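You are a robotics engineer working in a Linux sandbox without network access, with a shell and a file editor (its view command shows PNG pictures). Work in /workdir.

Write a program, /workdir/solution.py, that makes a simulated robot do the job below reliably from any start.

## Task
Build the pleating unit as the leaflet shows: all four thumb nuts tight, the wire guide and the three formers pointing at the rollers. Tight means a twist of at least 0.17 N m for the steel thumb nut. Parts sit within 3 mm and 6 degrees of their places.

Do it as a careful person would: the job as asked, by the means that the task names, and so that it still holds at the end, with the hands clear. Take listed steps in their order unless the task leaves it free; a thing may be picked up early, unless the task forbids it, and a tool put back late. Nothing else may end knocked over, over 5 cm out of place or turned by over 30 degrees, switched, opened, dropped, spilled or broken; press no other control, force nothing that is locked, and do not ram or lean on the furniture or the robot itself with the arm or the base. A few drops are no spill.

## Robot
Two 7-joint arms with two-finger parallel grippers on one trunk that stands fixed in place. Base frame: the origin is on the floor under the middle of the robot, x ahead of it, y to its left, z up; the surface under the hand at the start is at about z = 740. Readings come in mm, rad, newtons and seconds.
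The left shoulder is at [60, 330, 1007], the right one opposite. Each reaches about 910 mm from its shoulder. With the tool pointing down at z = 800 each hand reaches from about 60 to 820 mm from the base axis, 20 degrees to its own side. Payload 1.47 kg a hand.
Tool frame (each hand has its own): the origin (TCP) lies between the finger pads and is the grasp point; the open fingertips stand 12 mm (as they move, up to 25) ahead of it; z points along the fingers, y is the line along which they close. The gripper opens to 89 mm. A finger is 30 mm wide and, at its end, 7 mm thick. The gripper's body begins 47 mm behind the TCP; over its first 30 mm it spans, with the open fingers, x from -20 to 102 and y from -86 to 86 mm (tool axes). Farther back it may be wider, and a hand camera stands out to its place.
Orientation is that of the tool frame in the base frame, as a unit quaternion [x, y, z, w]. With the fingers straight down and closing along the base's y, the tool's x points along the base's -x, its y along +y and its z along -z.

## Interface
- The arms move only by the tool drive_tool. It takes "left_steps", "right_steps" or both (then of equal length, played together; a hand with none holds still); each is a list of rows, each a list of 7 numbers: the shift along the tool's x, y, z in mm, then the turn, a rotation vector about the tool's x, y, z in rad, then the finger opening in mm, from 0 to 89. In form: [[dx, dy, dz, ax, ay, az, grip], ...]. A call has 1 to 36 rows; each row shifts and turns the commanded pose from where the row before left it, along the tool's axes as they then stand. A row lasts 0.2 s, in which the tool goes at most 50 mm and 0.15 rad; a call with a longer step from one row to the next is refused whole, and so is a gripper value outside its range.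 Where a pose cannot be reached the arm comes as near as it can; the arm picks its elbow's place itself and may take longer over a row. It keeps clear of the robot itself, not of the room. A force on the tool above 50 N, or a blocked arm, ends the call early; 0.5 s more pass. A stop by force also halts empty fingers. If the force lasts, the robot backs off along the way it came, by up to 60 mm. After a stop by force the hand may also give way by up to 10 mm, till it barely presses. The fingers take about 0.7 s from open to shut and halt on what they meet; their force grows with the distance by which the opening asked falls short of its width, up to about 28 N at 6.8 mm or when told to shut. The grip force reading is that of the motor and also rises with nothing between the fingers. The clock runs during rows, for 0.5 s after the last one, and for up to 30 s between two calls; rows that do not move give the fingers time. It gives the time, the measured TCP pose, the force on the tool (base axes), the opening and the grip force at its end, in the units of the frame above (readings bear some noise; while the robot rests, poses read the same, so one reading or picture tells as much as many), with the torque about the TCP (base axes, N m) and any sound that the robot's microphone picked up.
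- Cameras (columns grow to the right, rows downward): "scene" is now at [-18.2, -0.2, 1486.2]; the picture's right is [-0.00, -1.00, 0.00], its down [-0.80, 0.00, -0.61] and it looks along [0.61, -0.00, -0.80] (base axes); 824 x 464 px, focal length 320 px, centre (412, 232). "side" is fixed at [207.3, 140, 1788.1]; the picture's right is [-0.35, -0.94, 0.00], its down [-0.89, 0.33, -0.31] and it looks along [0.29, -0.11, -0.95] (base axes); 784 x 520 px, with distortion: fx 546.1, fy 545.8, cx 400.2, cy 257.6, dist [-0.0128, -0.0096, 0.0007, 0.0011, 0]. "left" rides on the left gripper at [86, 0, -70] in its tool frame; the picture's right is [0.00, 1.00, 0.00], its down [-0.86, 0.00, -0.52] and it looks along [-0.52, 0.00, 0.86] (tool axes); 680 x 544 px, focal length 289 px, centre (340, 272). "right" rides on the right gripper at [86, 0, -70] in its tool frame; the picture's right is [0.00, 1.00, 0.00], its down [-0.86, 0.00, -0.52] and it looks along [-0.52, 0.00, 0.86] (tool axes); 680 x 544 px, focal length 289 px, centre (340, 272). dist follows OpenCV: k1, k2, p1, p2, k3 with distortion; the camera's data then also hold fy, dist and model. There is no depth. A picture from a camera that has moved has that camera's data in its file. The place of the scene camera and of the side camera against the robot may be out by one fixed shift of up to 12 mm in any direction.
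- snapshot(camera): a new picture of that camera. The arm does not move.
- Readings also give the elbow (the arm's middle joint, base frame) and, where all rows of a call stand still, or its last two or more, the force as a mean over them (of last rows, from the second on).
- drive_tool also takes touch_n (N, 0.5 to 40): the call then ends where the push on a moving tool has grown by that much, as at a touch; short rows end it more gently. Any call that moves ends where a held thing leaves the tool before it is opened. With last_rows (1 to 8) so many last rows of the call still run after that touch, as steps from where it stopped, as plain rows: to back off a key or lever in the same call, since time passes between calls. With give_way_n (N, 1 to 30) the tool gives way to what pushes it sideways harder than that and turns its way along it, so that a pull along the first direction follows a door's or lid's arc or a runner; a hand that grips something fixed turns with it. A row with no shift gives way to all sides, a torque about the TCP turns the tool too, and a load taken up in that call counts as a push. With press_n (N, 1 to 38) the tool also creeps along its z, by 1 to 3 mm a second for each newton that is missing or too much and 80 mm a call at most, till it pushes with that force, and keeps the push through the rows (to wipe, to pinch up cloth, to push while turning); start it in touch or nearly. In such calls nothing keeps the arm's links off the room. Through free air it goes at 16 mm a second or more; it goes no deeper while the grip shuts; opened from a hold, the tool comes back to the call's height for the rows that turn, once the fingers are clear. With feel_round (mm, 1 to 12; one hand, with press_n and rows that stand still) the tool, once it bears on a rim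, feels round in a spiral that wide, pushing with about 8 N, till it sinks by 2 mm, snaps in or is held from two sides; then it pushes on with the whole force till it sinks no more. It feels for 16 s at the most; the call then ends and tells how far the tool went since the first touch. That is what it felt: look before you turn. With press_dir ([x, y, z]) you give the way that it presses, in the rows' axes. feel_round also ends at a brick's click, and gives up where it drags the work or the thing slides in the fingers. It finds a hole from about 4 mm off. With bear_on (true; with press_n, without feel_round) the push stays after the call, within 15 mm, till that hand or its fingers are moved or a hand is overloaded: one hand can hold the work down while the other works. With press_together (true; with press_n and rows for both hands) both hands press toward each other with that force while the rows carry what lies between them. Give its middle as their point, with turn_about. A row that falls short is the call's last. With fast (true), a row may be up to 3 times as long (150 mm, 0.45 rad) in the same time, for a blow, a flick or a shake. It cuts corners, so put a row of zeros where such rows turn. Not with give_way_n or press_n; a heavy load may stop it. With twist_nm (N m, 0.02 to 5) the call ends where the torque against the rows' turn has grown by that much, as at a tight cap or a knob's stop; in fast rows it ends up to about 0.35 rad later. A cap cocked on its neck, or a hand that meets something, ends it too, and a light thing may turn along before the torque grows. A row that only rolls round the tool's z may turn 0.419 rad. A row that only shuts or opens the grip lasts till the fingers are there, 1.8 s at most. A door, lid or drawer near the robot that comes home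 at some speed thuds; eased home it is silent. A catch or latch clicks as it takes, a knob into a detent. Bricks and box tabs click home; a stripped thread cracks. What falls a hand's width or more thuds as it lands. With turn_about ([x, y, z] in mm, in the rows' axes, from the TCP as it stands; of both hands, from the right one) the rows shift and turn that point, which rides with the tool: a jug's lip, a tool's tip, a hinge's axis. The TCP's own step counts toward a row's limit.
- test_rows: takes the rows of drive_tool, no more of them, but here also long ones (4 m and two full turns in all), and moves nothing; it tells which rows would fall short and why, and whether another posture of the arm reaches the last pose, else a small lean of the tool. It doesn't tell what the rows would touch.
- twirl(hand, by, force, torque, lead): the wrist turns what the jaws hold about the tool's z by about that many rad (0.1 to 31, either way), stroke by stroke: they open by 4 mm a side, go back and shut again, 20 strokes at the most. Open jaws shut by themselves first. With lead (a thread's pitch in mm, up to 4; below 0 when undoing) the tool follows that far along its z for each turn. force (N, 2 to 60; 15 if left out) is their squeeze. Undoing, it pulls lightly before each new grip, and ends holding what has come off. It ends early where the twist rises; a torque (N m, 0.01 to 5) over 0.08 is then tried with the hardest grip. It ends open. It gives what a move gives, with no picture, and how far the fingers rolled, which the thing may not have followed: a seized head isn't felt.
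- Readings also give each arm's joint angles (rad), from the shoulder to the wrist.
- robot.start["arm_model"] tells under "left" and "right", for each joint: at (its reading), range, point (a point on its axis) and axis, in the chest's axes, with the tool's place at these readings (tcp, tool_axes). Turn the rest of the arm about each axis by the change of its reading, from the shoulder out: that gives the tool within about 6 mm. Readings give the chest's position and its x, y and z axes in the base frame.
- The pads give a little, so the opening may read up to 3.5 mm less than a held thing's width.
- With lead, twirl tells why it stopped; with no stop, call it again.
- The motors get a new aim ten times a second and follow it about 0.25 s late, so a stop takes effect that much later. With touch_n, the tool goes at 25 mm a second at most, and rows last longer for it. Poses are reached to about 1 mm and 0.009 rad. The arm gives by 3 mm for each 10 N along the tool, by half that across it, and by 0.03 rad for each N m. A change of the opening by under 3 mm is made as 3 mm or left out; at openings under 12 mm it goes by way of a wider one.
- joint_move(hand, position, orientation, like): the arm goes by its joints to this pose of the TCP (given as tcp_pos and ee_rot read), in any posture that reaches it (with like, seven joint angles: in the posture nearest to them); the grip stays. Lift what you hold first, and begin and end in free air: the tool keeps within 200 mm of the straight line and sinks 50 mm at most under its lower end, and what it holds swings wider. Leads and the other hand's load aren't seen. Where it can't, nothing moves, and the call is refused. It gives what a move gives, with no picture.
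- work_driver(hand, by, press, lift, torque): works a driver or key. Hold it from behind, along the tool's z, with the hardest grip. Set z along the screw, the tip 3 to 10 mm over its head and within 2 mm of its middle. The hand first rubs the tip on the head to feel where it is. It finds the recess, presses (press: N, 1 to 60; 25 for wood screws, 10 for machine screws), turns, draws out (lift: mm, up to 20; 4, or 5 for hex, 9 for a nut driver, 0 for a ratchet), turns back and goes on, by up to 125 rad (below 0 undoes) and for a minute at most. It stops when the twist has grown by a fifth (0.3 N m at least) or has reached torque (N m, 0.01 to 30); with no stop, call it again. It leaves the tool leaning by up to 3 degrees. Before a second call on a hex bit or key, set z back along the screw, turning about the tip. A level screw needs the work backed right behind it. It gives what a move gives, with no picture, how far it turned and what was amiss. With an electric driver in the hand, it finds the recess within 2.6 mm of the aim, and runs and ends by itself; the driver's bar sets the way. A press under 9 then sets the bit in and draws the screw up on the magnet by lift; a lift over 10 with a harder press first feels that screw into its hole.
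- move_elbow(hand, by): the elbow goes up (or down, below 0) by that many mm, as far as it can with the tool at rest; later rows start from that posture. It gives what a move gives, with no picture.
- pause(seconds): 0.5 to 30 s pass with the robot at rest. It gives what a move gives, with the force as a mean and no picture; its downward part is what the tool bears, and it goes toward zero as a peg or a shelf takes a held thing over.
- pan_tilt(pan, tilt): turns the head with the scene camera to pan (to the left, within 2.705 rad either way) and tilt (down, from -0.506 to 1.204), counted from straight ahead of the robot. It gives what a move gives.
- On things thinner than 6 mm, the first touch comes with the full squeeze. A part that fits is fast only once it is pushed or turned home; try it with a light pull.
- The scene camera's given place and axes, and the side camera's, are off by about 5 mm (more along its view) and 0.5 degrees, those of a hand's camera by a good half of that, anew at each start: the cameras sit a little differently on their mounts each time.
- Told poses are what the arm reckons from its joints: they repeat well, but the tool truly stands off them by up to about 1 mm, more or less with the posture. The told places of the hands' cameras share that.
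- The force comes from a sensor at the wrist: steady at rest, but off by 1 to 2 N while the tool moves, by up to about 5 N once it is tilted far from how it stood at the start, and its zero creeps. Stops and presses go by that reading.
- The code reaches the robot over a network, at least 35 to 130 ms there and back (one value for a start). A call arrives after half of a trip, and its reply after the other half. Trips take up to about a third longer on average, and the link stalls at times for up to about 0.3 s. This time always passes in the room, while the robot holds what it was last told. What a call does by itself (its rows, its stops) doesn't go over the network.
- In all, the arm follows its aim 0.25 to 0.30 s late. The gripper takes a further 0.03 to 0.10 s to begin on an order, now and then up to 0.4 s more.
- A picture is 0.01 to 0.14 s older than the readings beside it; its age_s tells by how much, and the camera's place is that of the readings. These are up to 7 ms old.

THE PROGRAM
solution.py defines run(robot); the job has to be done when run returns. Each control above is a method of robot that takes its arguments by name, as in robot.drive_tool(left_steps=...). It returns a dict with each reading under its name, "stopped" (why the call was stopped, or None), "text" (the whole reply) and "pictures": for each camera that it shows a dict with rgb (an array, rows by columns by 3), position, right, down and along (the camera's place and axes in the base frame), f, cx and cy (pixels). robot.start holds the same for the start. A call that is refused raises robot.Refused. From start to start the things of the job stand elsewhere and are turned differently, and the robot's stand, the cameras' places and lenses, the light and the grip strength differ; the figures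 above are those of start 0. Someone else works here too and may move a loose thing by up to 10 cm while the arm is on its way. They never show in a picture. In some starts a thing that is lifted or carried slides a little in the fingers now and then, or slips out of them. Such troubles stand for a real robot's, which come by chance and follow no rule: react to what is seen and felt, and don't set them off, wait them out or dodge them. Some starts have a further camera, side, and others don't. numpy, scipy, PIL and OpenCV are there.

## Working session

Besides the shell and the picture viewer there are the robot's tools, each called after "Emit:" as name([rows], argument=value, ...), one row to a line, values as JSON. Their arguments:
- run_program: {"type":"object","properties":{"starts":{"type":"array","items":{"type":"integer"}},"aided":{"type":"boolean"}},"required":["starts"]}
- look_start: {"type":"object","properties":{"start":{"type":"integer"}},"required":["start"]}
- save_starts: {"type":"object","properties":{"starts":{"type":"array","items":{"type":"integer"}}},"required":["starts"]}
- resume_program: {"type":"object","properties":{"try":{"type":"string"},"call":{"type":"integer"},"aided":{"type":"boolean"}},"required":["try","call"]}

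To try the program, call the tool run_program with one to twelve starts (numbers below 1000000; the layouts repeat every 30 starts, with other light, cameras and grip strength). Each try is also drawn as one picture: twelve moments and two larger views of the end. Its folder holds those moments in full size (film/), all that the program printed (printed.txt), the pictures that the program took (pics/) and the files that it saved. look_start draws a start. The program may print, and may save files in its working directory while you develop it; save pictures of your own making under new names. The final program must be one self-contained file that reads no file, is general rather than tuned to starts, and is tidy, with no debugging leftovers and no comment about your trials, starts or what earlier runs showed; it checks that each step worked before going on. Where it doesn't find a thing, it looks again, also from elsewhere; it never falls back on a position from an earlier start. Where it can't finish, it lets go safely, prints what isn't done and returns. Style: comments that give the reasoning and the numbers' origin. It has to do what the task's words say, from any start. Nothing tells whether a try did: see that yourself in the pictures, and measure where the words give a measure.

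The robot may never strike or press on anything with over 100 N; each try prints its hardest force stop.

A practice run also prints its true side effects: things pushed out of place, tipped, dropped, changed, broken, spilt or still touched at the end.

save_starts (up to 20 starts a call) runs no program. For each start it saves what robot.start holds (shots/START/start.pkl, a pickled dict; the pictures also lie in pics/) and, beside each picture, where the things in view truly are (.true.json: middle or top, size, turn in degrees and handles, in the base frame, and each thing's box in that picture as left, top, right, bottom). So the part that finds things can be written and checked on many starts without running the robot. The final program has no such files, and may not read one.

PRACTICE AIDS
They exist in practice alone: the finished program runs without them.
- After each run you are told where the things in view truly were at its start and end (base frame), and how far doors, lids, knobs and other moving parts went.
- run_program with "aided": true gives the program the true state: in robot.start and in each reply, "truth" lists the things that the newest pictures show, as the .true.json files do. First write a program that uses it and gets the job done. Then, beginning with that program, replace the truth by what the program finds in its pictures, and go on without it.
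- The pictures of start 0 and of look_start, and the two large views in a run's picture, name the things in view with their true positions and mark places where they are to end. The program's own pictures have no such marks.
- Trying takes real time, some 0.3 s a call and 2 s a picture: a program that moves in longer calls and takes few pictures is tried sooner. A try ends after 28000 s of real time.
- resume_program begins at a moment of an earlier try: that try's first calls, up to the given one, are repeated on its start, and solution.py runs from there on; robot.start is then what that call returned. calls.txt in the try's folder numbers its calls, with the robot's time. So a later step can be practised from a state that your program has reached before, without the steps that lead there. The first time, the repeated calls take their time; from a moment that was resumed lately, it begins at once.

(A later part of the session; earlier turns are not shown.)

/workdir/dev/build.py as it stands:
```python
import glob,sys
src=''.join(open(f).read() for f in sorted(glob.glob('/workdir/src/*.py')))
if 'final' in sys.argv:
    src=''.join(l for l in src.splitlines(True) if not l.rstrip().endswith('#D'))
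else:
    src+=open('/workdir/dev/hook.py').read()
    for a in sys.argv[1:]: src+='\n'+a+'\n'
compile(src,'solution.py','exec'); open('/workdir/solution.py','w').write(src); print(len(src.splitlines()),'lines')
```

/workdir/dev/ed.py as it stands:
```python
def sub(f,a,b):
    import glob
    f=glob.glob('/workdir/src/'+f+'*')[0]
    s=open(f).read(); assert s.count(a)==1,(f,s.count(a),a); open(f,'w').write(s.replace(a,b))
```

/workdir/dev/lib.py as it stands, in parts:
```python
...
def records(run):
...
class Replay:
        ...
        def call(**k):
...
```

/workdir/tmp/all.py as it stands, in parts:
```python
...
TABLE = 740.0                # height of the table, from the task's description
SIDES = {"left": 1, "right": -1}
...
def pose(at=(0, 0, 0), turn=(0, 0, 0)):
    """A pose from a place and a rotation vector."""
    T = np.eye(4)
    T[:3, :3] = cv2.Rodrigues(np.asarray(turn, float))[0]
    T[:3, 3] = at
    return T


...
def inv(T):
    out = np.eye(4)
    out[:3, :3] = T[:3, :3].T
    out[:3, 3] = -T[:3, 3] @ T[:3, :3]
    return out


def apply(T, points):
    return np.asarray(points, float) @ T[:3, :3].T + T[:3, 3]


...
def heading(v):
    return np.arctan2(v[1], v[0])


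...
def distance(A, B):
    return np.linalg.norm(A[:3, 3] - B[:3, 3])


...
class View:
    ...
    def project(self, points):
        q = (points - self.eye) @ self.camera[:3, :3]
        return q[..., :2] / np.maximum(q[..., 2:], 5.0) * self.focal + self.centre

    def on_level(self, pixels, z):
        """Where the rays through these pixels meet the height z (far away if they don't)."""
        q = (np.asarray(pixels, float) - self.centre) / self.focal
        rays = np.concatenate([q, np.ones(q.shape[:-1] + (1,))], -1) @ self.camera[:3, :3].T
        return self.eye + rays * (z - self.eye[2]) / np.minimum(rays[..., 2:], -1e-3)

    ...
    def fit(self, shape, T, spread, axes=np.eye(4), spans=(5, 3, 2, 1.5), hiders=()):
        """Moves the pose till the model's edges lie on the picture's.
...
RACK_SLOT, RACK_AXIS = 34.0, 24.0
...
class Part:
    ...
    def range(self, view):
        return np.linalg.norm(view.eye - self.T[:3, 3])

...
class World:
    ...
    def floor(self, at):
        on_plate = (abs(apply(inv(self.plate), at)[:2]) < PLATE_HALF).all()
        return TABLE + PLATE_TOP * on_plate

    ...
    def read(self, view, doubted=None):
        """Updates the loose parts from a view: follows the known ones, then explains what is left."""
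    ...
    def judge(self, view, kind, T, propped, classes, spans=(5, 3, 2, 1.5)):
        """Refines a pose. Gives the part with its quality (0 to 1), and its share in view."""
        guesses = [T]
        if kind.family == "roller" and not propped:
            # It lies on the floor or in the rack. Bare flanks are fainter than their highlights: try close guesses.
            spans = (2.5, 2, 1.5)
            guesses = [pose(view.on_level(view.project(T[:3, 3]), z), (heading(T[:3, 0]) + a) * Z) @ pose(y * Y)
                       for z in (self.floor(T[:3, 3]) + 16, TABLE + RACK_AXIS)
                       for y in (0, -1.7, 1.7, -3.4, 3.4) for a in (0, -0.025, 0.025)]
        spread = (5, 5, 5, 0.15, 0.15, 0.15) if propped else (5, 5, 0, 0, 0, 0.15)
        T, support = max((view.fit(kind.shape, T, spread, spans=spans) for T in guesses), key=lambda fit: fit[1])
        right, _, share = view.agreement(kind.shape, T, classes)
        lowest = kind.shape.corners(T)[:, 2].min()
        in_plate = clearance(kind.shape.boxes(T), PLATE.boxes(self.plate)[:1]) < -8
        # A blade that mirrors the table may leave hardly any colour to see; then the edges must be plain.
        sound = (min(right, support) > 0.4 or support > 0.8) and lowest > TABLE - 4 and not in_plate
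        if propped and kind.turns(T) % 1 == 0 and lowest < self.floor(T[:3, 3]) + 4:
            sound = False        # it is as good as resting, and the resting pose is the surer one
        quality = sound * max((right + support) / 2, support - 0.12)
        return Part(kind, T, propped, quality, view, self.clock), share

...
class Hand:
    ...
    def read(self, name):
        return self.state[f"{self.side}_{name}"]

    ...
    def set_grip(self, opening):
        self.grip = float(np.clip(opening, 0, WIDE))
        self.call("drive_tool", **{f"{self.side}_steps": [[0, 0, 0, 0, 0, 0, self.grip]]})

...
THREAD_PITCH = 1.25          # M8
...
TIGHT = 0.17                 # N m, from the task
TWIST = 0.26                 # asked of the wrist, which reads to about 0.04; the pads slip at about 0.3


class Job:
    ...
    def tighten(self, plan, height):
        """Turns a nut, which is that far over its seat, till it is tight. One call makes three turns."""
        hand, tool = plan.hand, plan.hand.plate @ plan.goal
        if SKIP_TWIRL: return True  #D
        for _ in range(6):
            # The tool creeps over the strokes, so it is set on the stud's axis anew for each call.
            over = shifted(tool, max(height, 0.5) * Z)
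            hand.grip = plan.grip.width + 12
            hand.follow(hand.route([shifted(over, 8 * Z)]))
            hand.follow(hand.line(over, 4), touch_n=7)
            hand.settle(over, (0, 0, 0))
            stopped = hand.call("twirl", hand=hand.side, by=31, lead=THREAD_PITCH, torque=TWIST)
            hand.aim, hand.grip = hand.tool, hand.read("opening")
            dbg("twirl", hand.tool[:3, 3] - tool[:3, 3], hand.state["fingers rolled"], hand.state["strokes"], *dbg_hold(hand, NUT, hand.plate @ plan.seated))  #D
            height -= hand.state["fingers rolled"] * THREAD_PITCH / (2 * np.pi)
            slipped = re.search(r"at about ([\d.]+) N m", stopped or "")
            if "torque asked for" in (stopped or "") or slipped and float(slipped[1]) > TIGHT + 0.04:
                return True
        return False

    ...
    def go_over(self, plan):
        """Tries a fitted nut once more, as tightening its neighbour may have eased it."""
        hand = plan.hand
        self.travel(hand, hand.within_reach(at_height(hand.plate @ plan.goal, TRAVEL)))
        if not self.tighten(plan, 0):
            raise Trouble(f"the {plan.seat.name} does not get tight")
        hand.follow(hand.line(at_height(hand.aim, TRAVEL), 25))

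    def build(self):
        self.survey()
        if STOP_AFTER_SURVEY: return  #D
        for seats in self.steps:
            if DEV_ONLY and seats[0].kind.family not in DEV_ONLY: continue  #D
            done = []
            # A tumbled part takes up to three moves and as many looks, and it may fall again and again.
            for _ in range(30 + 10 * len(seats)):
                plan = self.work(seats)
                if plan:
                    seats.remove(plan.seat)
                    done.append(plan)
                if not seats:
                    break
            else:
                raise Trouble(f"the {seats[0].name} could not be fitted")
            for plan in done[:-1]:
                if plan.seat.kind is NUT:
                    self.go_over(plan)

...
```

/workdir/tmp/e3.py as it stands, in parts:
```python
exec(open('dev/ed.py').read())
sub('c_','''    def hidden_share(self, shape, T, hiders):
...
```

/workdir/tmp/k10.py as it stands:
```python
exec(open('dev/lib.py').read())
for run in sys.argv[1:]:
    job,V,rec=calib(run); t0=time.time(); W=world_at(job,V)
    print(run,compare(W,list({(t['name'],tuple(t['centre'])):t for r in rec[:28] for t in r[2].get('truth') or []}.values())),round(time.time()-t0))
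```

```bash
cd /workdir && python - <<'E'
exec(open('dev/ed.py').read())
sub('d_',"""        guesses = [T]
        if kind.family == "roller" and not propped:
            # It lies on the floor or in the rack. Bare flanks are fainter than their highlights: try close guesses.
            spans = (2.5, 2, 1.5)
            guesses = [pose(view.on_level(view.project(T[:3, 3]), z), (heading(T[:3, 0]) + a) * Z) @ pose(y * Y)
                       for z in (self.floor(T[:3, 3]) + 16, TABLE + RACK_AXIS)
                       for y in (0, -1.7, 1.7, -3.4, 3.4) for a in (0, -0.025, 0.025)]
        spread = (5, 5, 5, 0.15, 0.15, 0.15) if propped else (5, 5, 0, 0, 0, 0.15)
        T, support = max((view.fit(kind.shape, T, spread, spans=spans) for T in guesses), key=lambda fit: fit[1])
""","""        guesses, likely = [T], T[2, 3]
        if kind.family == "roller" and not propped:
            # It lies on the floor or in the rack; from afar, its place tells which better than its size does.
            levels = (self.floor(T[:3, 3]) + 16, TABLE + RACK_AXIS)
            likely = levels[self.rack is None or bool(distance(T, self.rack) < 80)]
            # Bare flanks are fainter than their highlights, so close guesses are tried.
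            spans = (2.5, 2, 1.5)
            guesses = [pose(view.on_level(view.project(T[:3, 3]), z), (heading(T[:3, 0]) + a) * Z) @ pose(y * Y)
                       for z in levels for y in (0, -1.7, 1.7, -3.4, 3.4) for a in (0, -0.025, 0.025)]
        spread = (5, 5, 5, 0.15, 0.15, 0.15) if propped else (5, 5, 0, 0, 0, 0.15)
        T, support = max((view.fit(kind.shape, T, spread, spans=spans) for T in guesses),
                         key=lambda fit: fit[1] - 0.06 * (abs(fit[0][2, 3] - likely) > 1))
""")
E
(timeout 550 python tmp/k10.py 017_start1 017_start2 017_start3 017_start44 > tmp/o1 2>&1 &); timeout 550 python tmp/k10.py 016_start10 016_start14 016_start16 016_start27; sleep 5; cat tmp/o1; grep -n "twirl" runs/017_start3/log.txt | cut -c1-260 | head -70
```

```text
016_start10 n=16 dmed=1.1 qmin=0.79 qmed=0.89  19
016_start14 n=16 dmed=0.7 qmin=0.82 qmed=0.89  13
016_start16 n=16 dmed=0.8 qmin=0.70 qmed=0.87  13
016_start27 n=16 dmed=0.5 qmin=0.62 qmed=0.88 purple former d=[-0.01 -3.41  0.  ] a=0.32 rest=0.0 q=0.62 13
017_start1 n=16 dmed=1.1 qmin=0.78 qmed=0.91  15
017_start2 n=16 dmed=1.1 qmin=0.75 qmed=0.84  14
017_start3 n=16 dmed=0.9 qmin=0.71 qmed=0.87  12
017_start44 n=16 dmed=1.4 qmin=0.81 qmed=0.86  15
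137:[265 t=472] twirl [-0.16 -0.26  4.9 ] 17.98 7 | est-true [-0.94  0.46 -4.2 ] yaw -176.0 tilt 0
138:[271 t=545] twirl [-0.46  0.84  1.1 ] 17.98 7 | est-true [-0.94  0.46 -1.2 ] yaw -124.0 tilt 0
139:[277 t=626] twirl [-0.46  0.14  0.1 ] 12.71 8 | est-true [-0.94  0.46 -0.2 ] yaw 125.0 tilt 0
140:[286 t=667] STOP twirl the twist at the wrist rose to the torque asked for
141:[286 t=667] twirl [-0.16  0.64  0.4 ] 4.94 4 | est-true [-0.94  0.46 -0.2 ] yaw 124.0 tilt 0
158:[312 t=761] twirl [0.04 0.85 4.2 ] 17.98 7 | est-true [-0.94  0.45 -4.2 ] yaw -146.0 tilt 0
159:[319 t=836] twirl [-0.16  0.05  1.1 ] 17.98 7 | est-true [-0.94  0.45 -1.2 ] yaw -94.0 tilt 0
160:[326 t=911] twirl [0.34 0.25 0.4 ] 9.58 8 | est-true [-0.94  0.45 -0.2 ] yaw 156.0 tilt 0
161:[334 t=980] twirl [-0.66 -0.25 -0.7 ] 14.84 6 | est-true [-0.94  0.45 -0.2 ] yaw 154.0 tilt 0
162:[341 t=1055] twirl [0.34 1.65 0.1 ] 11.71 7 | est-true [-0.94  0.45 -0.2 ] yaw 153.0 tilt 0
163:[348 t=1155] twirl [-0.46 -0.65  0.8 ] 7.98 12 | est-true [ 0.06  0.45 -0.2 ] yaw 152.0 tilt 0
167:[360 t=1225] STOP twirl the arm has no room for the strokes
168:[360 t=1225] twirl [-2.06 -0.95  1.1 ] 6.65 9 | est-true [ 0.06  0.45 -0.2 ] yaw 151.0 tilt 0
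169:[364 t=1298] twirl [-0.76 -0.05  1.  ] 15.01 8 | est-true [ 0.06  1.45 -0.2 ] yaw 150.0 tilt 0
170:[370 t=1346] STOP twirl the twist at the wrist rose to the torque asked for
171:[370 t=1346] twirl [-0.76  0.45 -0.1 ] 3.46 5 | est-true [ 0.06  1.45 -0.2 ] yaw 149.0 tilt 0
187:[401 t=1451] twirl [-0.05 -0.03  5.4 ] 19.2 7 | est-true [-0.15 -0.47 -4.2 ] yaw 30.0 tilt 0
188:[409 t=1530] twirl [ 0.05 -0.03  3.3 ] 19.2 7 | est-true [-0.15 -0.47 -0.2 ] yaw 48.0 tilt 0
189:[415 t=1571] STOP twirl the twist at the wrist rose to the torque asked for
190:[415 t=1571] twirl [0.45 0.07 0.6 ] 5.06 4 | est-true [-0.15 -0.47 -0.2 ] yaw 47.0 tilt 0
205:[442 t=1670] twirl [-0.75  0.05  4.8 ] 19.02 7 | est-true [-0.15 -0.45 -4.2 ] yaw -24.0 tilt 0
206:[446 t=1743] twirl [-0.05 -0.45  2.9 ] 19.02 7 | est-true [-0.15 -0.45 -0.2 ] yaw -18.0 tilt 0
207:[451 t=1820] twirl [-0.45 -0.05  0.4 ] 15.9 7 | est-true [-0.15 -0.45 -0.2 ] yaw -21.0 tilt 0
208:[459 t=1904] twirl [ 0.25 -1.05  0.  ] 13.79 8 | est-true [-0.15 -0.45 -0.2 ] yaw -23.0 tilt 0
209:[462 t=1920] STOP twirl the twist at the wrist rose to the torque asked for
210:[462 t=1920] twirl [-0.15 -0.15  1.  ] 0.17 2 | est-true [-0.15 -0.45 -0.2 ] yaw -23.0 tilt 0
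214:[473 t=2002] STOP twirl the twist at the wrist rose to the torque asked for
215:[473 t=2002] twirl [-0.86 -0.36 -0.6 ] 6.47 9 | est-true [ 0.06  0.46 -0.2 ] yaw 122.0 tilt 0
216:[481 t=2070] STOP twirl the twist at the wrist rose to the torque asked for
217:[481 t=2070] twirl [-0.76 -0.25  1.  ] 5.01 7 | est-true [ 0.06  0.45 -0.2 ] yaw 149.0 tilt 0
218:[490 t=2134] STOP twirl the twist at the wrist rose to the torque asked for
219:[490 t=2134] twirl [0.05 0.07 0.6 ] 10.35 6 | est-true [-0.15 -0.47 -0.2 ] yaw 46.0 tilt 0
```

```bash
cd /workdir && cat > tmp/k29.py <<'E'
exec(open('dev/lib.py').read())
for run in sys.argv[1:]:
    start,rec=records(run)
    for n,(nm,k,r) in enumerate(rec,1):
        if nm=='twirl' and not isinstance(r,str):
            h=k['hand']
            print(run,n,r['stopped'],'| rolled',r['fingers rolled'],r['strokes'],'F',r[h+'_wrist_force'],'T',r[h+'_torque'],'open',r[h+'_opening'],'j7',r[h+'_joint angles'][6])
start,rec=records(sys.argv[1])
print(rec[276][2]['text'])
E
python tmp/k29.py 017_start3 017_start2 | cut -c1-260; cat dev/hook.py | head -60
```

```text
017_start3 265 None | rolled 17.977 7 F [-0.5, 0.3, 0.0] T [-0.03, -0.07, 0.04] open 35.5 j7 2.742
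017_start3 271 None | rolled 17.977 7 F [-0.3, 0.5, -0.1] T [-0.05, -0.02, 0.03] open 36.7 j7 2.74
017_start3 277 None | rolled 12.706 8 F [-0.3, 0.4, 0.1] T [-0.03, -0.04, 0.04] open 36.7 j7 0.745
017_start3 286 the twist at the wrist rose to the torque asked for | rolled 4.939 4 F [-0.3, 0.3, 0.0] T [-0.01, -0.03, 0.04] open 36.7 j7 2.283
017_start3 312 None | rolled 17.977 7 F [-0.7, 0.2, 0.1] T [-0.01, -0.13, 0.03] open 35.5 j7 2.738
017_start3 319 None | rolled 17.977 7 F [-0.6, -0.1, -0.1] T [0.05, -0.11, 0.04] open 35.9 j7 2.726
017_start3 326 None | rolled 9.582 8 F [-0.4, -0.1, -0.3] T [0.04, -0.08, 0.04] open 36.7 j7 0.7
017_start3 334 None | rolled 14.835 6 F [0.0, -0.2, -0.3] T [0.05, -0.02, 0.03] open 36.7 j7 2.719
017_start3 341 None | rolled 11.711 7 F [-0.1, 0.0, -0.1] T [0.03, -0.03, 0.04] open 36.7 j7 2.826
017_start3 348 None | rolled 7.976 12 F [0.0, 0.0, -0.3] T [0.04, -0.03, 0.04] open 36.7 j7 2.093
017_start3 360 the arm has no room for the strokes | rolled 6.65 9 F [-0.3, -0.5, -0.4] T [0.09, -0.07, -0.04] open 23.0 j7 3.077
017_start3 364 None | rolled 15.01 8 F [0.0, 0.0, -0.4] T [0.05, -0.02, 0.04] open 36.7 j7 2.845
017_start3 370 the twist at the wrist rose to the torque asked for | rolled 3.456 5 F [0.3, -0.1, -0.3] T [0.06, 0.01, 0.04] open 35.9 j7 -0.939
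017_start3 401 None | rolled 19.199 7 F [-0.4, 0.2, 0.7] T [-0.04, -0.08, 0.0] open 35.5 j7 -3.063
017_start3 409 None | rolled 19.199 7 F [-0.2, -0.1, 0.9] T [0.01, -0.03, -0.01] open 36.7 j7 -3.06
017_start3 415 the twist at the wrist rose to the torque asked for | rolled 5.061 4 F [-0.6, 0.1, 0.7] T [-0.02, -0.09, 0.0] open 35.9 j7 -1.936
017_start3 442 None | rolled 19.024 7 F [-0.4, 0.1, 0.7] T [-0.02, -0.07, 0.0] open 35.5 j7 -2.946
017_start3 446 None | rolled 19.024 7 F [-0.1, 0.3, 1.2] T [-0.06, -0.03, -0.01] open 35.9 j7 -2.955
017_start3 451 None | rolled 15.9 7 F [-0.4, -0.3, 0.5] T [0.03, -0.06, 0.0] open 35.9 j7 -3.039
017_start3 459 None | rolled 13.788 8 F [0.0, 0.1, 0.4] T [-0.03, -0.02, -0.01] open 35.5 j7 -0.979
017_start3 462 the twist at the wrist rose to the torque asked for | rolled 0.175 2 F [0.1, 0.2, 0.7] T [-0.06, -0.01, 0.0] open 35.5 j7 -0.065
017_start3 473 the twist at the wrist rose to the torque asked for | rolled 6.475 9 F [0.1, 0.3, -0.3] T [-0.02, -0.04, 0.04] open 36.7 j7 -1.22
017_start3 481 the twist at the wrist rose to the torque asked for | rolled 5.009 7 F [-0.1, 0.2, -0.1] T [-0.02, -0.06, 0.04] open 35.9 j7 -0.511
017_start3 490 the twist at the wrist rose to the torque asked for | rolled 10.35 6 F [-0.4, -0.2, 0.7] T [0.03, -0.08, -0.01] open 35.5 j7 0.138
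017_start2 269 None | rolled 18.151 7 F [-0.2, 0.5, 1.0] T [-0.07, -0.03, 0.0] open 35.6 j7 2.738
017_start2 272 None | rolled 18.5 7 F [-0.2, 0.8, 1.0] T [-0.12, -0.02, 0.01] open 35.6 j7 3.021
017_start2 276 the twist at the wrist rose to the torque asked for | rolled 3.299 4 F [-0.2, 0.5, 0.9] T [-0.08, -0.03, 0.0] open 35.6 j7 0.632
017_start2 304 None | rolled 18.326 7 F [-0.5, 0.8, 0.8] T [-0.12, -0.07, 0.0] open 36.0 j7 2.819
017_start2 309 None | rolled 18.326 7 F [-0.4, 0.7, 0.7] T [-0.1, -0.06, -0.01] open 36.0 j7 2.796
017_start2 315 the twist at the wrist rose to the torque asked for | rolled 5.794 5 F [-0.5, 0.7, 0.6] T [-0.1, -0.07, -0.01] open 36.4 j7 0.389
017_start2 346 None | rolled 17.802 7 F [-0.6, 0.7, 0.6] T [-0.11, -0.08, -0.01] open 35.6 j7 2.686
017_start2 355 None | rolled 17.802 7 F [-0.6, 0.8, 0.7] T [-0.12, -0.09, -0.01] open 35.6 j7 2.688
017_start2 359 the twist at the wrist rose to the torque asked for | rolled 2.129 4 F [-0.7, 0.4, 0.6] T [-0.06, -0.11, -0.01] open 35.6 j7 0.208
017_start2 409 None | rolled 18.5 7 F [0.0, 0.9, 0.8] T [-0.12, -0.01, -0.02] open 35.6 j7 -2.84
017_start2 412 None | rolled 18.5 7 F [0.4, 1.0, 0.7] T [-0.13, 0.06, -0.02] open 35.6 j7 -2.861
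017_start2 417 the twist at the wrist rose to the torque asked for | rolled 0.698 2 F [0.6, 0.7, 0.6] T [-0.09, 0.09, -0.01] open 36.4 j7 -0.176
017_start2 433 the twist at the wrist rose to the torque asked for | rolled 0.175 2 F [-0.5, 0.7, 0.8] T [-0.13, -0.08, 0.0] open 36.4 j7 0.574
017_start2 439 the twist at the wrist rose to the torque asked for | rolled 8.936 9 F [-0.7, 0.5, 0.9] T [-0.09, -0.12, 0.0] open 35.6 j7 -0.08
017_start2 451 the twist at the wrist rose to the torque asked for | rolled 0.017 2 F [-0.7, 0.8, 0.9] T [-0.13, -0.12, -0.01] open 35.6 j7 0.768
time: 625.7
left_tcp_pos: [359.1, 439.1, 1010.4]
left_ee_rot: [0.707, -0.707, 0.001, -0.001]
left_wrist_force: [0.5, 0.1, 0.7]
left_mean force: [0.61, -0.25, 0.42]
left_torque: [-0.02, 0.07, -0.01]
left_opening: 88.9
left_gripper_force: 0.1
left_joint angles: [-0.169, -0.557, -0.147, 2.421, -0.08, 1.272, -1.841]
left_elbow: [-51.1, 319.1, 1283.0]
right_tcp_pos: [610.6, 38.6, 852.0]
right_ee_rot: [0.998, -0.069, 0.002, -0.002]
right_wrist_force: [-0.3, 0.4, 0.1]
right_mean force: [-0.61, 0.46, 0.0]
right_torque: [-0.03, -0.04, 0.04]
right_opening: 36.7
right_gripper_force: 0.1
right_joint angles: [0.559, 0.78, 0.047, 1.243, -0.037, 1.114, 0.745]
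right_elbow: [265.0, -199.1, 1178.0]
chest position: [0.0, 0.2, 1007.0]
chest axes: [[1.0, 0.0, 0.0], [0.0, 1.0, 0.0], [0.0, 0.0, 1.0]]
head pan, tilt: [0.182, 0.937]
fingers rolled: 12.706
strokes: 8

# ======== development only
import pickle, traceback, time as _time
np.set_printoptions(suppress=True, precision=2, linewidth=220)
STOP_AFTER_SURVEY = False
_LOG = None
_REC = None
def dbg(*a):
    a = [round(float(x), 2) if isinstance(x, (float, np.floating)) else x for x in a]
    print(f"[{_REC.n} t={_REC.t:.0f}]" if _REC else "", *a, file=_LOG, flush=True)
def dbg_world(job):
    dbg("plate", job.world.plate[:2, 3], "leaflet", job.world.leaflet[:2, 3], "rack", None if job.world.rack is None else job.world.rack[:2, 3], "n", len(job.world.loose))
def dbg_view(job, hand, view): pass
def dbg_fit(view, items):
    if _REC is None or _REC.replay: return
    im = np.clip(cv2.resize(view.rgb, None, fx=2, fy=2, interpolation=cv2.INTER_CUBIC) * 1.2, 0, 255).astype(np.uint8)
    for shape, T in items:
        at, _ = view.edge_points(shape, T)
        for u in (view.project(apply(T, at)) + .5) * 2 - .5: cv2.circle(im, tuple(np.round(u).astype(int).tolist()), 1, (255, 0, 255), -1)
    cv2.imwrite(f"fit{_REC.n:03d}.jpg", im[:, :, ::-1])
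def dbg_plan(p):
    t = p.part.T @ p.G
    dbg("PLAN", p.part.kind.name, p.part.T[:3, 3].round(), "turns", p.part.kind.turns(p.part.T), "q", p.part.quality, p.hand.side, "w", p.grip.width, "open", p.opening, "lean", np.degrees(np.arccos(min(1, -t[2, 2]))), "G", p.grip.G[:3, 3], "cost", p.cost, "->", p.seat.name if p.seat else p.goal[:3, 3].round(), "drop", p.drop)
DEV_OFFSET = np.zeros(3)
SKIP_TWIRL = False
DEV_DROP = 0.0
DEV_ONLY = ()
_RNG = None
def dev_drop(job, plan):
    global _RNG
    if _RNG is None: _RNG = np.random.default_rng(int(job.world.loose[0].T[0, 3] // 5))
    if _RNG.random() >= DEV_DROP or not plan.seat or plan.part.kind.family == "roller": return
    hand = plan.hand
    goal = at_height(hand.plate @ plan.goal, TRAVEL + 5); share = _RNG.uniform(0.1, 1.0)
    route = hand.route([between(hand.aim, goal, share)])
    if not job.clear_way(hand, route): return
    for h in job.hands:
        if h is not hand: job.park(h)
    hand.follow(route[:-2] or route); hand.held = None; hand.grip = 50.0
    hand.follow(route[-2:], rest=3)
    dbg("DEVDROP", hand.tool[:3, 3], [(t["centre"], t["yaw"], t["tilt"]) for t in hand.state.get("truth") or [] if plan.part.kind.name.split()[0] in t["name"]])
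    raise Slipped("dev drop")
def dbg_hold(hand, kind, T):
    key = kind.name.split()
    c = [t for t in hand.state.get("truth") or [] if key[0] in t["name"] and key[-1] in t["name"]]
    if not c: return ()
    at = T[:3, 3] if kind.family != "former" else apply(T, (0, 19, kind.shape.corners(np.eye(4))[:, 2].max() / 2))
    t = min(c, key=lambda t: np.linalg.norm(t["centre"] - at))
    return "| est-true", at - t["centre"], "yaw", t["yaw"], "tilt", t["tilt"]
class Recorder:
    replay = False
    def __init__(s, r):
        s.r = r; s.start = r.start; s.Refused = r.Refused; s.n = 0; s.t = 0; s.f = open("rec.pkl", "wb")
        pickle.dump({k: v for k, v in r.start.items() if k != "pictures"}, s.f)
    def __getattr__(s, name):
        def call(**k):
            s.n += 1
            try: out = getattr(s.r, name)(**k)
            except s.Refused as e:
                dbg("REFUSED", name, str(e)[:300]); pickle.dump((name, k, str(e)), s.f); raise
```

```bash
cd /workdir && cat > solution.py <<'E'
import numpy as np
def run(robot):
    H='right'
    def nut(r):
        c=[t for t in r.get('truth') or [] if 'nut' in t['name']]
        if not c: return None
        t=min(c,key=lambda t:np.linalg.norm(np.subtract(t['centre'],r[H+'_tcp_pos'])))
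        return t['yaw'],t['centre'][2]
    def row(a,g,n=2,**k): return robot.drive_tool(**{H+'_steps':[[0,0,0,0,0,a,g]]+[[0,0,0,0,0,0,g]]*n},**k)
    def sweep(step,n,label,until=None):
        r=row(0,0,4); t0=r[H+'_torque'][2]; out=[]; k=0
        print(label,'grip',r[H+'_opening'],r[H+'_gripper_force'],'T0',t0,'nut',nut(r),'j7',r[H+'_joint angles'][6])
        for k in range(1,n+1):
            r=row(step,0,1); out.append(f"{r[H+'_torque'][2]-t0:.2f}/{nut(r)[0]}")
            if until and abs(r[H+'_torque'][2]-t0)>=until: break
        print('   ',' '.join(out))
        row(0,37,3)
        robot.drive_tool(**{H+'_steps':[[0,0,0,0,0,-step*k/4,37]]*4})
    def tw(t):
        for i in range(3):
            j=robot.pause(seconds=.5)[H+'_joint angles'][6]
            r=robot.twirl(hand=H,by=31,lead=1.25,torque=t)
            print('twirl',t,r['stopped'],r['fingers rolled'],r['strokes'],nut(r),r[H+'_tcp_pos'],r['time'])
            d=j-r[H+'_joint angles'][6]
            robot.drive_tool(**{H+'_steps':[[0,0,0,0,0,d/16,37]]*16+[[0,0,0,0,0,0,37]]*2})
            r=robot.pause(seconds=.5)
            from scipy.spatial.transform import Rotation as R
            e=R.from_quat(r[H+'_ee_rot']).inv().apply(np.subtract(P,r[H+'_tcp_pos']))
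            robot.drive_tool(**{H+'_steps':[[2,2,-3,0,0,0,37],[0,0,0,0,0,0,37],[e[0]-2,e[1]-2,e[2]+3,0,0,0,37]]+[[0,0,0,0,0,0,37]]*2})
            break
    P=np.array([611.06,38.46,851.9])
    sweep(-.02,16,'A loosen')
    sweep(.02,36,'B tighten')
    sweep(-.02,16,'C loosen')
    for t in (.17,.2,.22,.24,.26):
        tw(t); sweep(-.02,14,f'after {t}')
    for u in (.12,.17,.22):
        sweep(.02,30,f'tighten to {u}',u); sweep(-.02,14,'loosen')
E
```

```text
(no output)
```

Emit:
resume_program(try="017_start3", call=277, aided=true)

```text
start 3: the program ran to its end; ended at 1068 s after 307 calls; force stops 0; side effects: none; picture: runs/018_start3/film.png
truly, at the start (base frame, mm): gold saddle middle [594.0, 379.0, 751.0], turned -23.0 degrees; gold saddle middle [629.0, -291.0, 751.0], turned 98.0 degrees; bare metal roller middle [680.0, 457.0, 764.0], turned -78.0 degrees; black saddle middle [493.0, 445.0, 756.0], turned -140.0 degrees; black saddle middle [369.0, 27.0, 756.0], turned 47.0 degrees; red rubber roller middle [746.0, 471.0, 764.0], turned -78.0 degrees; blue saddle middle [441.0, 233.0, 748.0], turned -5.0 degrees; blue saddle middle [432.0, -77.0, 748.0], turned -114.0 degrees; orange wire guide middle [698.0, -171.0, 761.0], turned -88.0 degrees; yellow pleat former middle [610.0, -100.0, 758.0], turned 80.0 degrees; green pleat former middle [586.0, -161.0, 756.0], turned -75.0 degrees; purple pleat former middle [695.0, -102.0, 755.0], turned -107.0 degrees; steel thumb nut middle [487.0, 32.0, 747.0], turned 21.0 degrees; steel thumb nut middle [604.0, -43.0, 747.0], turned -54.0 degrees; steel thumb nut middle [523.0, -49.0, 747.0], turned 162.0 degrees; steel thumb nut middle [497.0, -211.0, 747.0], turned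 -179.0 degrees
truly, at the end (base frame, mm): gold saddle middle [638.0, 262.0, 765.0], turned -90.0 degrees; gold saddle middle [638.0, 37.0, 765.0], turned 90.0 degrees; bare metal roller middle [638.0, 149.0, 775.0], turned -90.0 degrees; black saddle middle [638.0, 37.0, 792.0], turned -90.0 degrees; black saddle middle [638.0, 261.0, 792.0], turned 90.0 degrees; red rubber roller middle [638.0, 151.0, 808.0], turned -90.0 degrees; blue saddle middle [639.0, 38.0, 816.0], turned 90.0 degrees; blue saddle middle [638.0, 262.0, 816.0], turned -90.0 degrees; orange wire guide middle [698.0, -171.0, 761.0], turned -88.0 degrees; yellow pleat former middle [610.0, -100.0, 758.0], turned 80.0 degrees; green pleat former middle [586.0, -161.0, 756.0], turned -75.0 degrees; purple pleat former middle [695.0, -102.0, 755.0], turned -107.0 degrees; steel thumb nut middle [487.0, 32.0, 747.0], turned 21.0 degrees; steel thumb nut middle [604.0, -43.0, 747.0], turned -54.0 degrees; steel thumb nut middle [612.0, 38.0, 831.0], turned 140.0 degrees; steel thumb nut middle [497.0, -211.0, 747.0], turned -179.0 degrees
804.2
after 0.22 grip 23.8 19.9 T0 0.06 nut (128.0, 831.0) j7 0.829
    -0.06/128.0 -0.02/128.0 -0.04/128.0 -0.12/128.0 -0.13/128.0 -0.15/129.0 -0.18/129.0 -0.17/129.0 -0.16/130.0 -0.13/132.0 -0.17/132.0 -0.15/134.0 -0.11/135.0 -0.14/136.0
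twirl 0.24 the twist at the wrist rose to the torque asked for 2.862 5 (126.0, 831.0) [611.2, 38.9, 851.9] 867.3
after 0.24 grip 23.0 20.4 T0 0.05 nut (126.0, 831.0) j7 0.761
    -0.18/127.0 -0.20/127.0 -0.21/127.0 -0.19/128.0 -0.13/129.0 -0.20/130.0 -0.16/131.0 -0.11/132.0 -0.12/134.0 -0.06/134.0 -0.14/136.0 -0.10/137.0 -0.12/138.0 -0.10/139.0
twirl 0.26 the twist at the wrist rose to the torque asked for 0.367 2 (127.0, 831.0) [610.8, 38.6, 851.5] 907.2
after 0.26 grip 23.8 19.9 T0 0.08 nut (127.0, 831.0) j7 0.794
    -0.10/127.0 -0.17/127.0 -0.16/127.0 -0.23/128.0 -0.21/128.0 -0.24/128.0 -0.20/129.0 -0.21/131.0 -0.23/132.0 -0.19/133.0 -0.17/134.0 -0.17/135.0 -0.17/136.0 -0.16/137.0
tighten to 0.12 grip 24.2 20.2 T0 0.07 nut (137.0, 831.0) j7 0.798
    0.10/137.0 0.05/136.0 0.08/136.0 0.07/136.0 0.05/136.0 0.07/136.0 0.05/136.0 0.06/136.0 0.06/136.0 0.04/136.0 0.04/136.0 -0.01/136.0 0.00/136.0 0.04/135.0 0.10/135.0 0.10/135.0 0.14/134.0
loosen grip 24.2 19.7 T0 0.06 nut (134.0, 831.0) j7 0.798
    -0.10/135.0 -0.10/135.0 -0.10/135.0 -0.06/135.0 -0.07/135.0 -0.01/135.0 -0.07/135.0 -0.07/135.0 -0.12/135.0 -0.07/137.0 -0.07/137.0 -0.07/139.0 -0.08/140.0 -0.07/141.0
tighten to 0.17 grip 24.2 20.0 T0 0.07 nut (141.0, 831.0) j7 0.794
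    0.07/140.0 0.07/139.0 0.07/139.0 0.06/139.0 0.02/139.0 0.05/139.0 0.04/139.0 0.03/139.0 0.01/139.0 -0.04/139.0 0.05/139.0 0.07/138.0 0.10/138.0 0.09/137.0 0.12/136.0 0.10/135.0 0.09/134.0 0.11/134.0 0.17/133.0 0.11/132.0 0.16/132.0 0.15/131.0 0.18/130.0
loosen grip 23.8 19.6 T0 0.09 nut (130.0, 831.0) j7 0.798
    -0.08/130.0 -0.08/130.0 -0.10/130.0 -0.18/130.0 -0.17/130.0 -0.24/130.0 -0.17/131.0 -0.17/132.0 -0.16/134.0 -0.14/134.0 -0.16/136.0 -0.18/137.0 -0.10/138.0 -0.13/139.0
tighten to 0.22 grip 24.2 19.9 T0 -0.01 nut (139.0, 831.0) j7 0.792
    0.14/139.0 0.13/139.0 0.13/138.0 0.15/138.0 0.04/138.0 0.14/138.0 0.13/138.0 0.13/138.0 0.12/138.0 0.07/138.0 0.07/138.0 0.11/138.0 0.12/137.0 0.18/137.0 0.15/136.0 0.18/135.0 0.18/134.0 0.20/134.0 0.21/133.0 0.22/132.0
loosen grip 23.8 19.4 T0 0.07 nut (132.0, 831.0) j7 0.792
    -0.07/132.0 -0.08/132.0 -0.07/132.0 -0.02/132.0 -0.08/132.0 -0.13/132.0 -0.14/132.0 -0.15/133.0 -0.18/134.0 -0.13/136.0 -0.13/137.0 -0.13/138.0 -0.11/139.0 -0.12/140.0
```

```bash
cd /workdir && cat runs/018_start3/printed.txt | head -20 | cut -c1-500; python dev/build.py
```

```text
A loosen grip 23.0 19.7 T0 -0.02 nut (125.0, 831.0) j7 0.75
    -0.16/125.0 -0.10/126.0 -0.10/127.0 -0.06/128.0 -0.12/129.0 -0.08/131.0 -0.08/132.0 -0.10/133.0 -0.04/134.0 -0.02/135.0 -0.04/136.0 -0.05/138.0 -0.04/138.0 0.00/140.0 -0.02/141.0 -0.03/142.0
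B tighten grip 24.2 19.7 T0 0.04 nut (142.0, 831.0) j7 0.747
    0.09/141.0 0.07/140.0 0.09/139.0 0.05/138.0 0.09/138.0 0.09/137.0 0.08/137.0 0.04/137.0 0.06/137.0 0.08/137.0 0.05/137.0 0.05/137.0 0.03/137.0 0.00/137.0 0.07/137.0 0.09/137.0 0.10/136.0 0.11/136.0 0.15/135.0 0.11/134.0 0.14/133.0 0.17/133.0 0.14/132.0 0.19/131.0 0.17/131.0 0.20/130.0 0.20/129.0 0.20/129.0 0.20/128.0 0.17/128.0 0.18/127.0 0.16/127.0 0.15/127.0 0.18/127.0 0.15/127.0 0.13/127.0
C loosen grip 23.0 19.9 T0 0.04 nut (127.0, 831.0) j7 0.747
    -0.19/127.0 -0.19/127.0 -0.21/128.0 -0.16/129.0 -0.15/130.0 -0.14/131.0 -0.15/132.0 -0.16/133.0 -0.11/134.0 -0.10/135.0 -0.07/137.0 -0.06/138.0 -0.10/139.0 -0.04/140.0 -0.08/141.0 -0.08/142.0
twirl 0.17 the twist at the wrist rose to the torque asked for 0.367 2 (134.0, 831.0) [611.2, 38.5, 852.5] 724.1
after 0.17 grip 23.8 19.9 T0 0.08 nut (134.0, 831.0) j7 0.768
    -0.09/134.0 -0.10/134.0 -0.09/134.0 -0.05/135.0 -0.03/135.0 -0.13/135.0 -0.17/135.0 -0.15/136.0 -0.17/137.0 -0.13/138.0 -0.12/139.0 -0.08/140.0 -0.11/141.0 -0.11/143.0
twirl 0.2 the twist at the wrist rose to the torque asked for 0.349 2 (128.0, 831.0) [611.3, 38.4, 851.6] 764.0
after 0.2 grip 23.8 19.9 T0 0.07 nut (128.0, 831.0) j7 0.799
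    -0.05/128.0 -0.13/128.0 -0.14/128.0 -0.20/128.0 -0.22/128.0 -0.21/129.0 -0.23/130.0 -0.24/131.0 -0.21/132.0 -0.16/133.0 -0.16/134.0 -0.11/136.0 -0.12/137.0 -0.12/138.0
twirl 0.22 the twist at the wrist rose to the torque asked for 0.297 2 (128.0, 831.0) [612.1, 37.9, 851.9] 804.2
after 0.22 grip 23.8 19.9 T0 0.06 nut (128.0, 831.0) j7 0.829
    -0.06/128.0 -0.02/128.0 -0.04/128.0 -0.12/128.0 -0.13/128.0 -0.15/129.0 -0.18/129.0 -0.17/129.0 -0.16/130.0 -0.13/132.0 -0.17/132.0 -0.15/134.0 -0.11/135.0 -0.14/136.0
twirl 0.24 the twist at the wrist rose to the torque asked for 2.862 5 (126.0, 831.0) [611.2, 38.9, 851.9] 867.3
after 0.24 grip 23.0 20.4 T0 0.05 nut (126.0, 831.0) j7 0.761
    -0.18/127.0 -0.20/127.0 -0.21/127.0 -0.19/128.0 -0.13/129.0 -0.20/130.0 -0.16/131.0 -0.11/132.0 -0.12/134.0 -0.06/134.0 -0.14/136.0 -0.10/137.0 -0.12/138.0 -0.10/139.0
twirl 0.26 the twist at the wrist rose to the torque asked for 0.367 2 (127.0, 831.0) [610.8, 38.6, 851.5] 907.2
after 0.26 grip 23.8 19.9 T0 0.08 nut (127.0, 831.0) j7 0.794
2038 lines
```

```bash
cd /workdir && python - <<'E'
exec(open('dev/ed.py').read())
sub('g_',"""TWIST = 0.26                 # asked of the wrist, which reads to about 0.04; the pads slip at about 0.3
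""","""TWIST = TIGHT + 0.09         # the wrist's reading is noisy, so a nut gets up to 0.06 less than is asked
""")
sub('g_',"""            stopped = hand.call("twirl", hand=hand.side, by=31, lead=THREAD_PITCH, torque=TWIST)
            hand.aim, hand.grip = hand.tool, hand.read("opening")
""","""            # Pads that squeeze with only 20 N slip at about 0.22 N m. Once they have rolled on
            # past the seat, the nut has had all they can give, and a lower mark just confirms it.
            mark = TWIST if height > -1 else TIGHT + 0.05
            stopped = hand.call("twirl", hand=hand.side, by=31, lead=THREAD_PITCH, torque=mark)
            rolled, hand.aim = hand.state["fingers rolled"], hand.tool
            hand.set_grip(hand.grip)
""")
sub('g_',"""            height -= hand.state["fingers rolled"] * THREAD_PITCH / (2 * np.pi)
""","""            height -= rolled * THREAD_PITCH / (2 * np.pi)
""")
sub('g_',"""            for plan in done[:-1]:
""","""            for plan in done:
""")
sub('g_','''"""Tries a fitted nut once more, as tightening its neighbour may have eased it."""''','''"""Tries a fitted nut once more: noise may have stopped it early, or its neighbour have eased it."""''')
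E
grep -h "gripper_force" -r runs/017_start*/calls.txt | head -2; cat > tmp/k30.py <<'E'
exec(open('dev/lib.py').read())
for d in sorted(glob.glob('runs/01[2-7]*')):
    try: start,rec=records(os.path.basename(d))
    except Exception as e: continue
    print(d,[max(r[h+'_gripper_force'] for nm,k,r in rec if not isinstance(r,str) and h+'_gripper_force' in r) for h in SIDES])
E
python tmp/k30.py; cat tmp/sm.sh
```

```text
runs/012_start0 [28.4, 28.5]
runs/012_start10 [29.0, 28.4]
runs/012_start5 [29.1, 28.4]
runs/012_start8 [28.6, 28.5]
runs/013_start0 [28.5, 28.7]
runs/013_start27 [0.2, 28.5]
runs/013_start5 [28.6, 28.6]
runs/013_start8 [28.4, 28.6]
runs/014_start10 [29.0, 28.8]
runs/014_start14 [28.3, 28.3]
runs/014_start16 [28.8, 28.4]
runs/014_start27 [28.6, 28.6]
runs/016_start10 [28.6, 28.8]
runs/016_start14 [28.7, 28.6]
runs/016_start16 [28.6, 28.8]
runs/016_start27 [28.4, 28.4]
runs/017_start1 [28.7, 28.7]
runs/017_start2 [28.6, 28.6]
runs/017_start3 [20.6, 20.6]
runs/017_start44 [28.8, 28.5]
for d in runs/$1_start*; do echo "== $d plans $(grep -c ' PLAN' $d/log.txt) twirls $(grep -c '\] twirl' $d/log.txt)"; grep -E "TROUB|UNMAN|REFUSED|NOPLAN|felt|SLIPPED|Error" $d/log.txt | sed -E 's/^\[[0-9]+ t=[0-9]+\] //; s/\[.*//; s/-?[0-9.]+/#/g' | sort | uniq -c | sort -rn | cut -c1-140; done
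```

```bash
cd /workdir && python dev/build.py "SKIP_TWIRL=True" "DEV_OFFSET=np.array([1.6,1.2,0.])"
```

```text
2046 lines
```

Emit:
run_program(starts=[4,6,7,9], aided=true)

```text
start 4: the program ran to its end; ended at 944 s after 597 calls; force stops 0; side effects: none; picture: runs/019_start4/film.png
truly, at the start (base frame, mm): gold saddle middle [499.0, 356.0, 751.0], turned -107.0 degrees; gold saddle middle [420.0, -269.0, 751.0], turned -153.0 degrees; bare metal roller middle [646.0, 281.0, 764.0], turned -57.0 degrees; black saddle middle [755.0, 105.0, 756.0], turned -3.0 degrees; black saddle middle [468.0, -44.0, 756.0], turned 160.0 degrees; red rubber roller middle [703.0, 318.0, 764.0], turned -57.0 degrees; blue saddle middle [487.0, 282.0, 748.0], turned 167.0 degrees; blue saddle middle [398.0, -388.0, 748.0], turned -176.0 degrees; orange wire guide middle [709.0, -288.0, 761.0], turned -11.0 degrees; yellow pleat former middle [747.0, -173.0, 758.0], turned 67.0 degrees; green pleat former middle [862.0, -408.0, 756.0], turned -70.0 degrees; purple pleat former middle [639.0, -190.0, 755.0], turned -5.0 degrees; steel thumb nut middle [504.0, -184.0, 747.0], turned 134.0 degrees; steel thumb nut middle [545.0, -254.0, 747.0], turned -93.0 degrees; steel thumb nut middle [644.0, -284.0, 747.0], turned 47.0 degrees; steel thumb nut middle [556.0, -319.0, 747.0], turned -176.0 degrees
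truly, at the end (base frame, mm): gold saddle middle [638.0, 112.0, 765.0], turned -91.0 degrees; gold saddle middle [635.0, -111.0, 765.0], turned -91.0 degrees; bare metal roller middle [637.0, 1.0, 775.0], turned -91.0 degrees; black saddle middle [639.0, 113.0, 792.0], turned 89.0 degrees; black saddle middle [636.0, -112.0, 792.0], turned 89.0 degrees; red rubber roller middle [638.0, 2.0, 808.0], turned -91.0 degrees; blue saddle middle [639.0, 112.0, 816.0], turned 90.0 degrees; blue saddle middle [636.0, -111.0, 816.0], turned -90.0 degrees; orange wire guide middle [570.0, 68.0, 775.0], turned -90.0 degrees; yellow pleat former middle [570.0, 24.0, 772.0], turned -90.0 degrees; green pleat former middle [570.0, -21.0, 770.0], turned -91.0 degrees; purple pleat former middle [569.0, -64.0, 769.0], turned -91.0 degrees; steel thumb nut middle [612.0, 113.0, 839.0], turned -177.0 degrees; steel thumb nut middle [609.0, -111.0, 839.0], turned -103.0 degrees; steel thumb nut middle [661.0, -112.0, 839.0], turned 43.0 degrees; steel thumb nut middle [664.0, 112.0, 839.0], turned -113.0 degrees

start 6: the program ran to its end; ended at 933 s after 584 calls; force stops 0; side effects: none; picture: runs/019_start6/film.png
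truly, at the start (base frame, mm): gold saddle middle [539.0, 213.0, 751.0], turned 107.0 degrees; gold saddle middle [384.0, 15.0, 751.0], turned -132.0 degrees; bare metal roller middle [667.0, 327.0, 764.0], turned -103.0 degrees; black saddle middle [417.0, 329.0, 756.0], turned -44.0 degrees; black saddle middle [707.0, -118.0, 756.0], turned 2.0 degrees; red rubber roller middle [734.0, 313.0, 764.0], turned -103.0 degrees; blue saddle middle [473.0, 437.0, 748.0], turned -84.0 degrees; blue saddle middle [435.0, -281.0, 748.0], turned 112.0 degrees; orange wire guide middle [824.0, -327.0, 761.0], turned -119.0 degrees; yellow pleat former middle [761.0, -99.0, 758.0], turned -165.0 degrees; green pleat former middle [656.0, -392.0, 756.0], turned -9.0 degrees; purple pleat former middle [719.0, -206.0, 755.0], turned -122.0 degrees; steel thumb nut middle [654.0, -165.0, 747.0], turned -135.0 degrees; steel thumb nut middle [554.0, -261.0, 747.0], turned 127.0 degrees; steel thumb nut middle [783.0, -245.0, 747.0], turned -15.0 degrees; steel thumb nut middle [581.0, -352.0, 747.0], turned -55.0 degrees
truly, at the end (base frame, mm): gold saddle middle [638.0, -112.0, 765.0], turned -90.0 degrees; gold saddle middle [637.0, 113.0, 765.0], turned -90.0 degrees; bare metal roller middle [638.0, 1.0, 775.0], turned 90.0 degrees; black saddle middle [637.0, 112.0, 792.0], turned -90.0 degrees; black saddle middle [638.0, -112.0, 792.0], turned -90.0 degrees; red rubber roller middle [638.0, 1.0, 808.0], turned 90.0 degrees; blue saddle middle [637.0, 113.0, 816.0], turned -90.0 degrees; blue saddle middle [638.0, -111.0, 816.0], turned 89.0 degrees; orange wire guide middle [570.0, 66.0, 775.0], turned -90.0 degrees; yellow pleat former middle [571.0, 22.0, 772.0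], turned -90.0 degrees; green pleat former middle [571.0, -22.0, 770.0], turned -90.0 degrees; purple pleat former middle [571.0, -66.0, 769.0], turned -90.0 degrees; steel thumb nut middle [611.0, 112.0, 839.0], turned -60.0 degrees; steel thumb nut middle [612.0, -112.0, 839.0], turned 116.0 degrees; steel thumb nut middle [663.0, 112.0, 839.0], turned 43.0 degrees; steel thumb nut middle [664.0, -112.0, 839.0], turned -54.0 degrees

start 7: the program ran to its end; ended at 976 s after 605 calls; force stops 0; side effects: none; picture: runs/019_start7/film.png
truly, at the start (base frame, mm): gold saddle middle [399.0, 412.0, 751.0], turned 8.0 degrees; gold saddle middle [481.0, -286.0, 751.0], turned -130.0 degrees; bare metal roller middle [701.0, 380.0, 764.0], turned -84.0 degrees; black saddle middle [637.0, 443.0, 756.0], turned 4.0 degrees; black saddle middle [438.0, -55.0, 756.0], turned 96.0 degrees; red rubber roller middle [769.0, 387.0, 764.0], turned -84.0 degrees; blue saddle middle [481.0, 329.0, 748.0], turned 88.0 degrees; blue saddle middle [733.0, 54.0, 748.0], turned -171.0 degrees; orange wire guide middle [612.0, -241.0, 761.0], turned 102.0 degrees; yellow pleat former middle [747.0, -57.0, 758.0], turned 118.0 degrees; green pleat former middle [764.0, -297.0, 756.0], turned -124.0 degrees; purple pleat former middle [760.0, -189.0, 755.0], turned -31.0 degrees; steel thumb nut middle [653.0, -118.0, 747.0], turned -91.0 degrees; steel thumb nut middle [568.0, -74.0, 747.0], turned -57.0 degrees; steel thumb nut middle [551.0, -185.0, 747.0], turned -76.0 degrees; steel thumb nut middle [620.0, -167.0, 747.0], turned 126.0 degrees
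truly, at the end (base frame, mm): gold saddle middle [639.0, 213.0, 765.0], turned -90.0 degrees; gold saddle middle [639.0, -11.0, 765.0], turned -90.0 degrees; bare metal roller middle [639.0, 101.0, 775.0], turned -90.0 degrees; black saddle middle [639.0, 213.0, 792.0], turned -90.0 degrees; black saddle middle [639.0, -11.0, 792.0], turned 90.0 degrees; red rubber roller middle [639.0, 102.0, 808.0], turned -90.0 degrees; blue saddle middle [639.0, 213.0, 816.0], turned 90.0 degrees; blue saddle middle [639.0, -11.0, 816.0], turned -90.0 degrees; orange wire guide middle [570.0, 167.0, 775.0], turned -90.0 degrees; yellow pleat former middle [571.0, 122.0, 772.0], turned -90.0 degrees; green pleat former middle [572.0, 79.0, 770.0], turned -90.0 degrees; purple pleat former middle [572.0, 34.0, 769.0], turned -90.0 degrees; steel thumb nut middle [664.0, -12.0, 839.0], turned -106.0 degrees; steel thumb nut middle [612.0, 212.0, 839.0], turned 13.0 degrees; steel thumb nut middle [664.0, 212.0, 839.0], turned -12.0 degrees; steel thumb nut middle [612.0, -12.0, 839.0], turned 107.0 degrees

start 9: the program ran to its end; ended at 1058 s after 651 calls; force stops 0; side effects: none; picture: runs/019_start9/film.png
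truly, at the start (base frame, mm): gold saddle middle [545.0, 362.0, 751.0], turned -56.0 degrees; gold saddle middle [808.0, -14.0, 751.0], turned -167.0 degrees; bare metal roller middle [724.0, 377.0, 764.0], turned -66.0 degrees; black saddle middle [610.0, 282.0, 756.0], turned 168.0 degrees; black saddle middle [857.0, -374.0, 756.0], turned -121.0 degrees; red rubber roller middle [786.0, 405.0, 764.0], turned -66.0 degrees; blue saddle middle [480.0, 267.0, 748.0], turned 149.0 degrees; blue saddle middle [455.0, -307.0, 748.0], turned 141.0 degrees; orange wire guide middle [753.0, -277.0, 761.0], turned -117.0 degrees; yellow pleat former middle [681.0, -145.0, 758.0], turned 14.0 degrees; green pleat former middle [718.0, -375.0, 756.0], turned -93.0 degrees; purple pleat former middle [776.0, -206.0, 755.0], turned 70.0 degrees; steel thumb nut middle [550.0, -136.0, 747.0], turned -164.0 degrees; steel thumb nut middle [527.0, -59.0, 747.0], turned -76.0 degrees; steel thumb nut middle [523.0, -286.0, 747.0], turned 56.0 degrees; steel thumb nut middle [618.0, -317.0, 747.0], turned -105.0 degrees
truly, at the end (base frame, mm): gold saddle middle [688.0, 163.0, 765.0], turned -90.0 degrees; gold saddle middle [688.0, -62.0, 765.0], turned -90.0 degrees; bare metal roller middle [689.0, 51.0, 775.0], turned -90.0 degrees; black saddle middle [688.0, 163.0, 792.0], turned 90.0 degrees; black saddle middle [688.0, -62.0, 792.0], turned -90.0 degrees; red rubber roller middle [689.0, 52.0, 808.0], turned -90.0 degrees; blue saddle middle [688.0, 162.0, 816.0], turned 90.0 degrees; blue saddle middle [688.0, -61.0, 816.0], turned 90.0 degrees; orange wire guide middle [621.0, 116.0, 775.0], turned -90.0 degrees; yellow pleat former middle [621.0, 72.0, 772.0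], turned -91.0 degrees; green pleat former middle [621.0, 29.0, 770.0], turned -90.0 degrees; purple pleat former middle [621.0, -15.0, 769.0], turned -90.0 degrees; steel thumb nut middle [714.0, 162.0, 839.0], turned -132.0 degrees; steel thumb nut middle [662.0, 162.0, 839.0], turned -38.0 degrees; steel thumb nut middle [714.0, -62.0, 839.0], turned 53.0 degrees; steel thumb nut middle [662.0, -62.0, 839.0], turned -105.0 degrees
```

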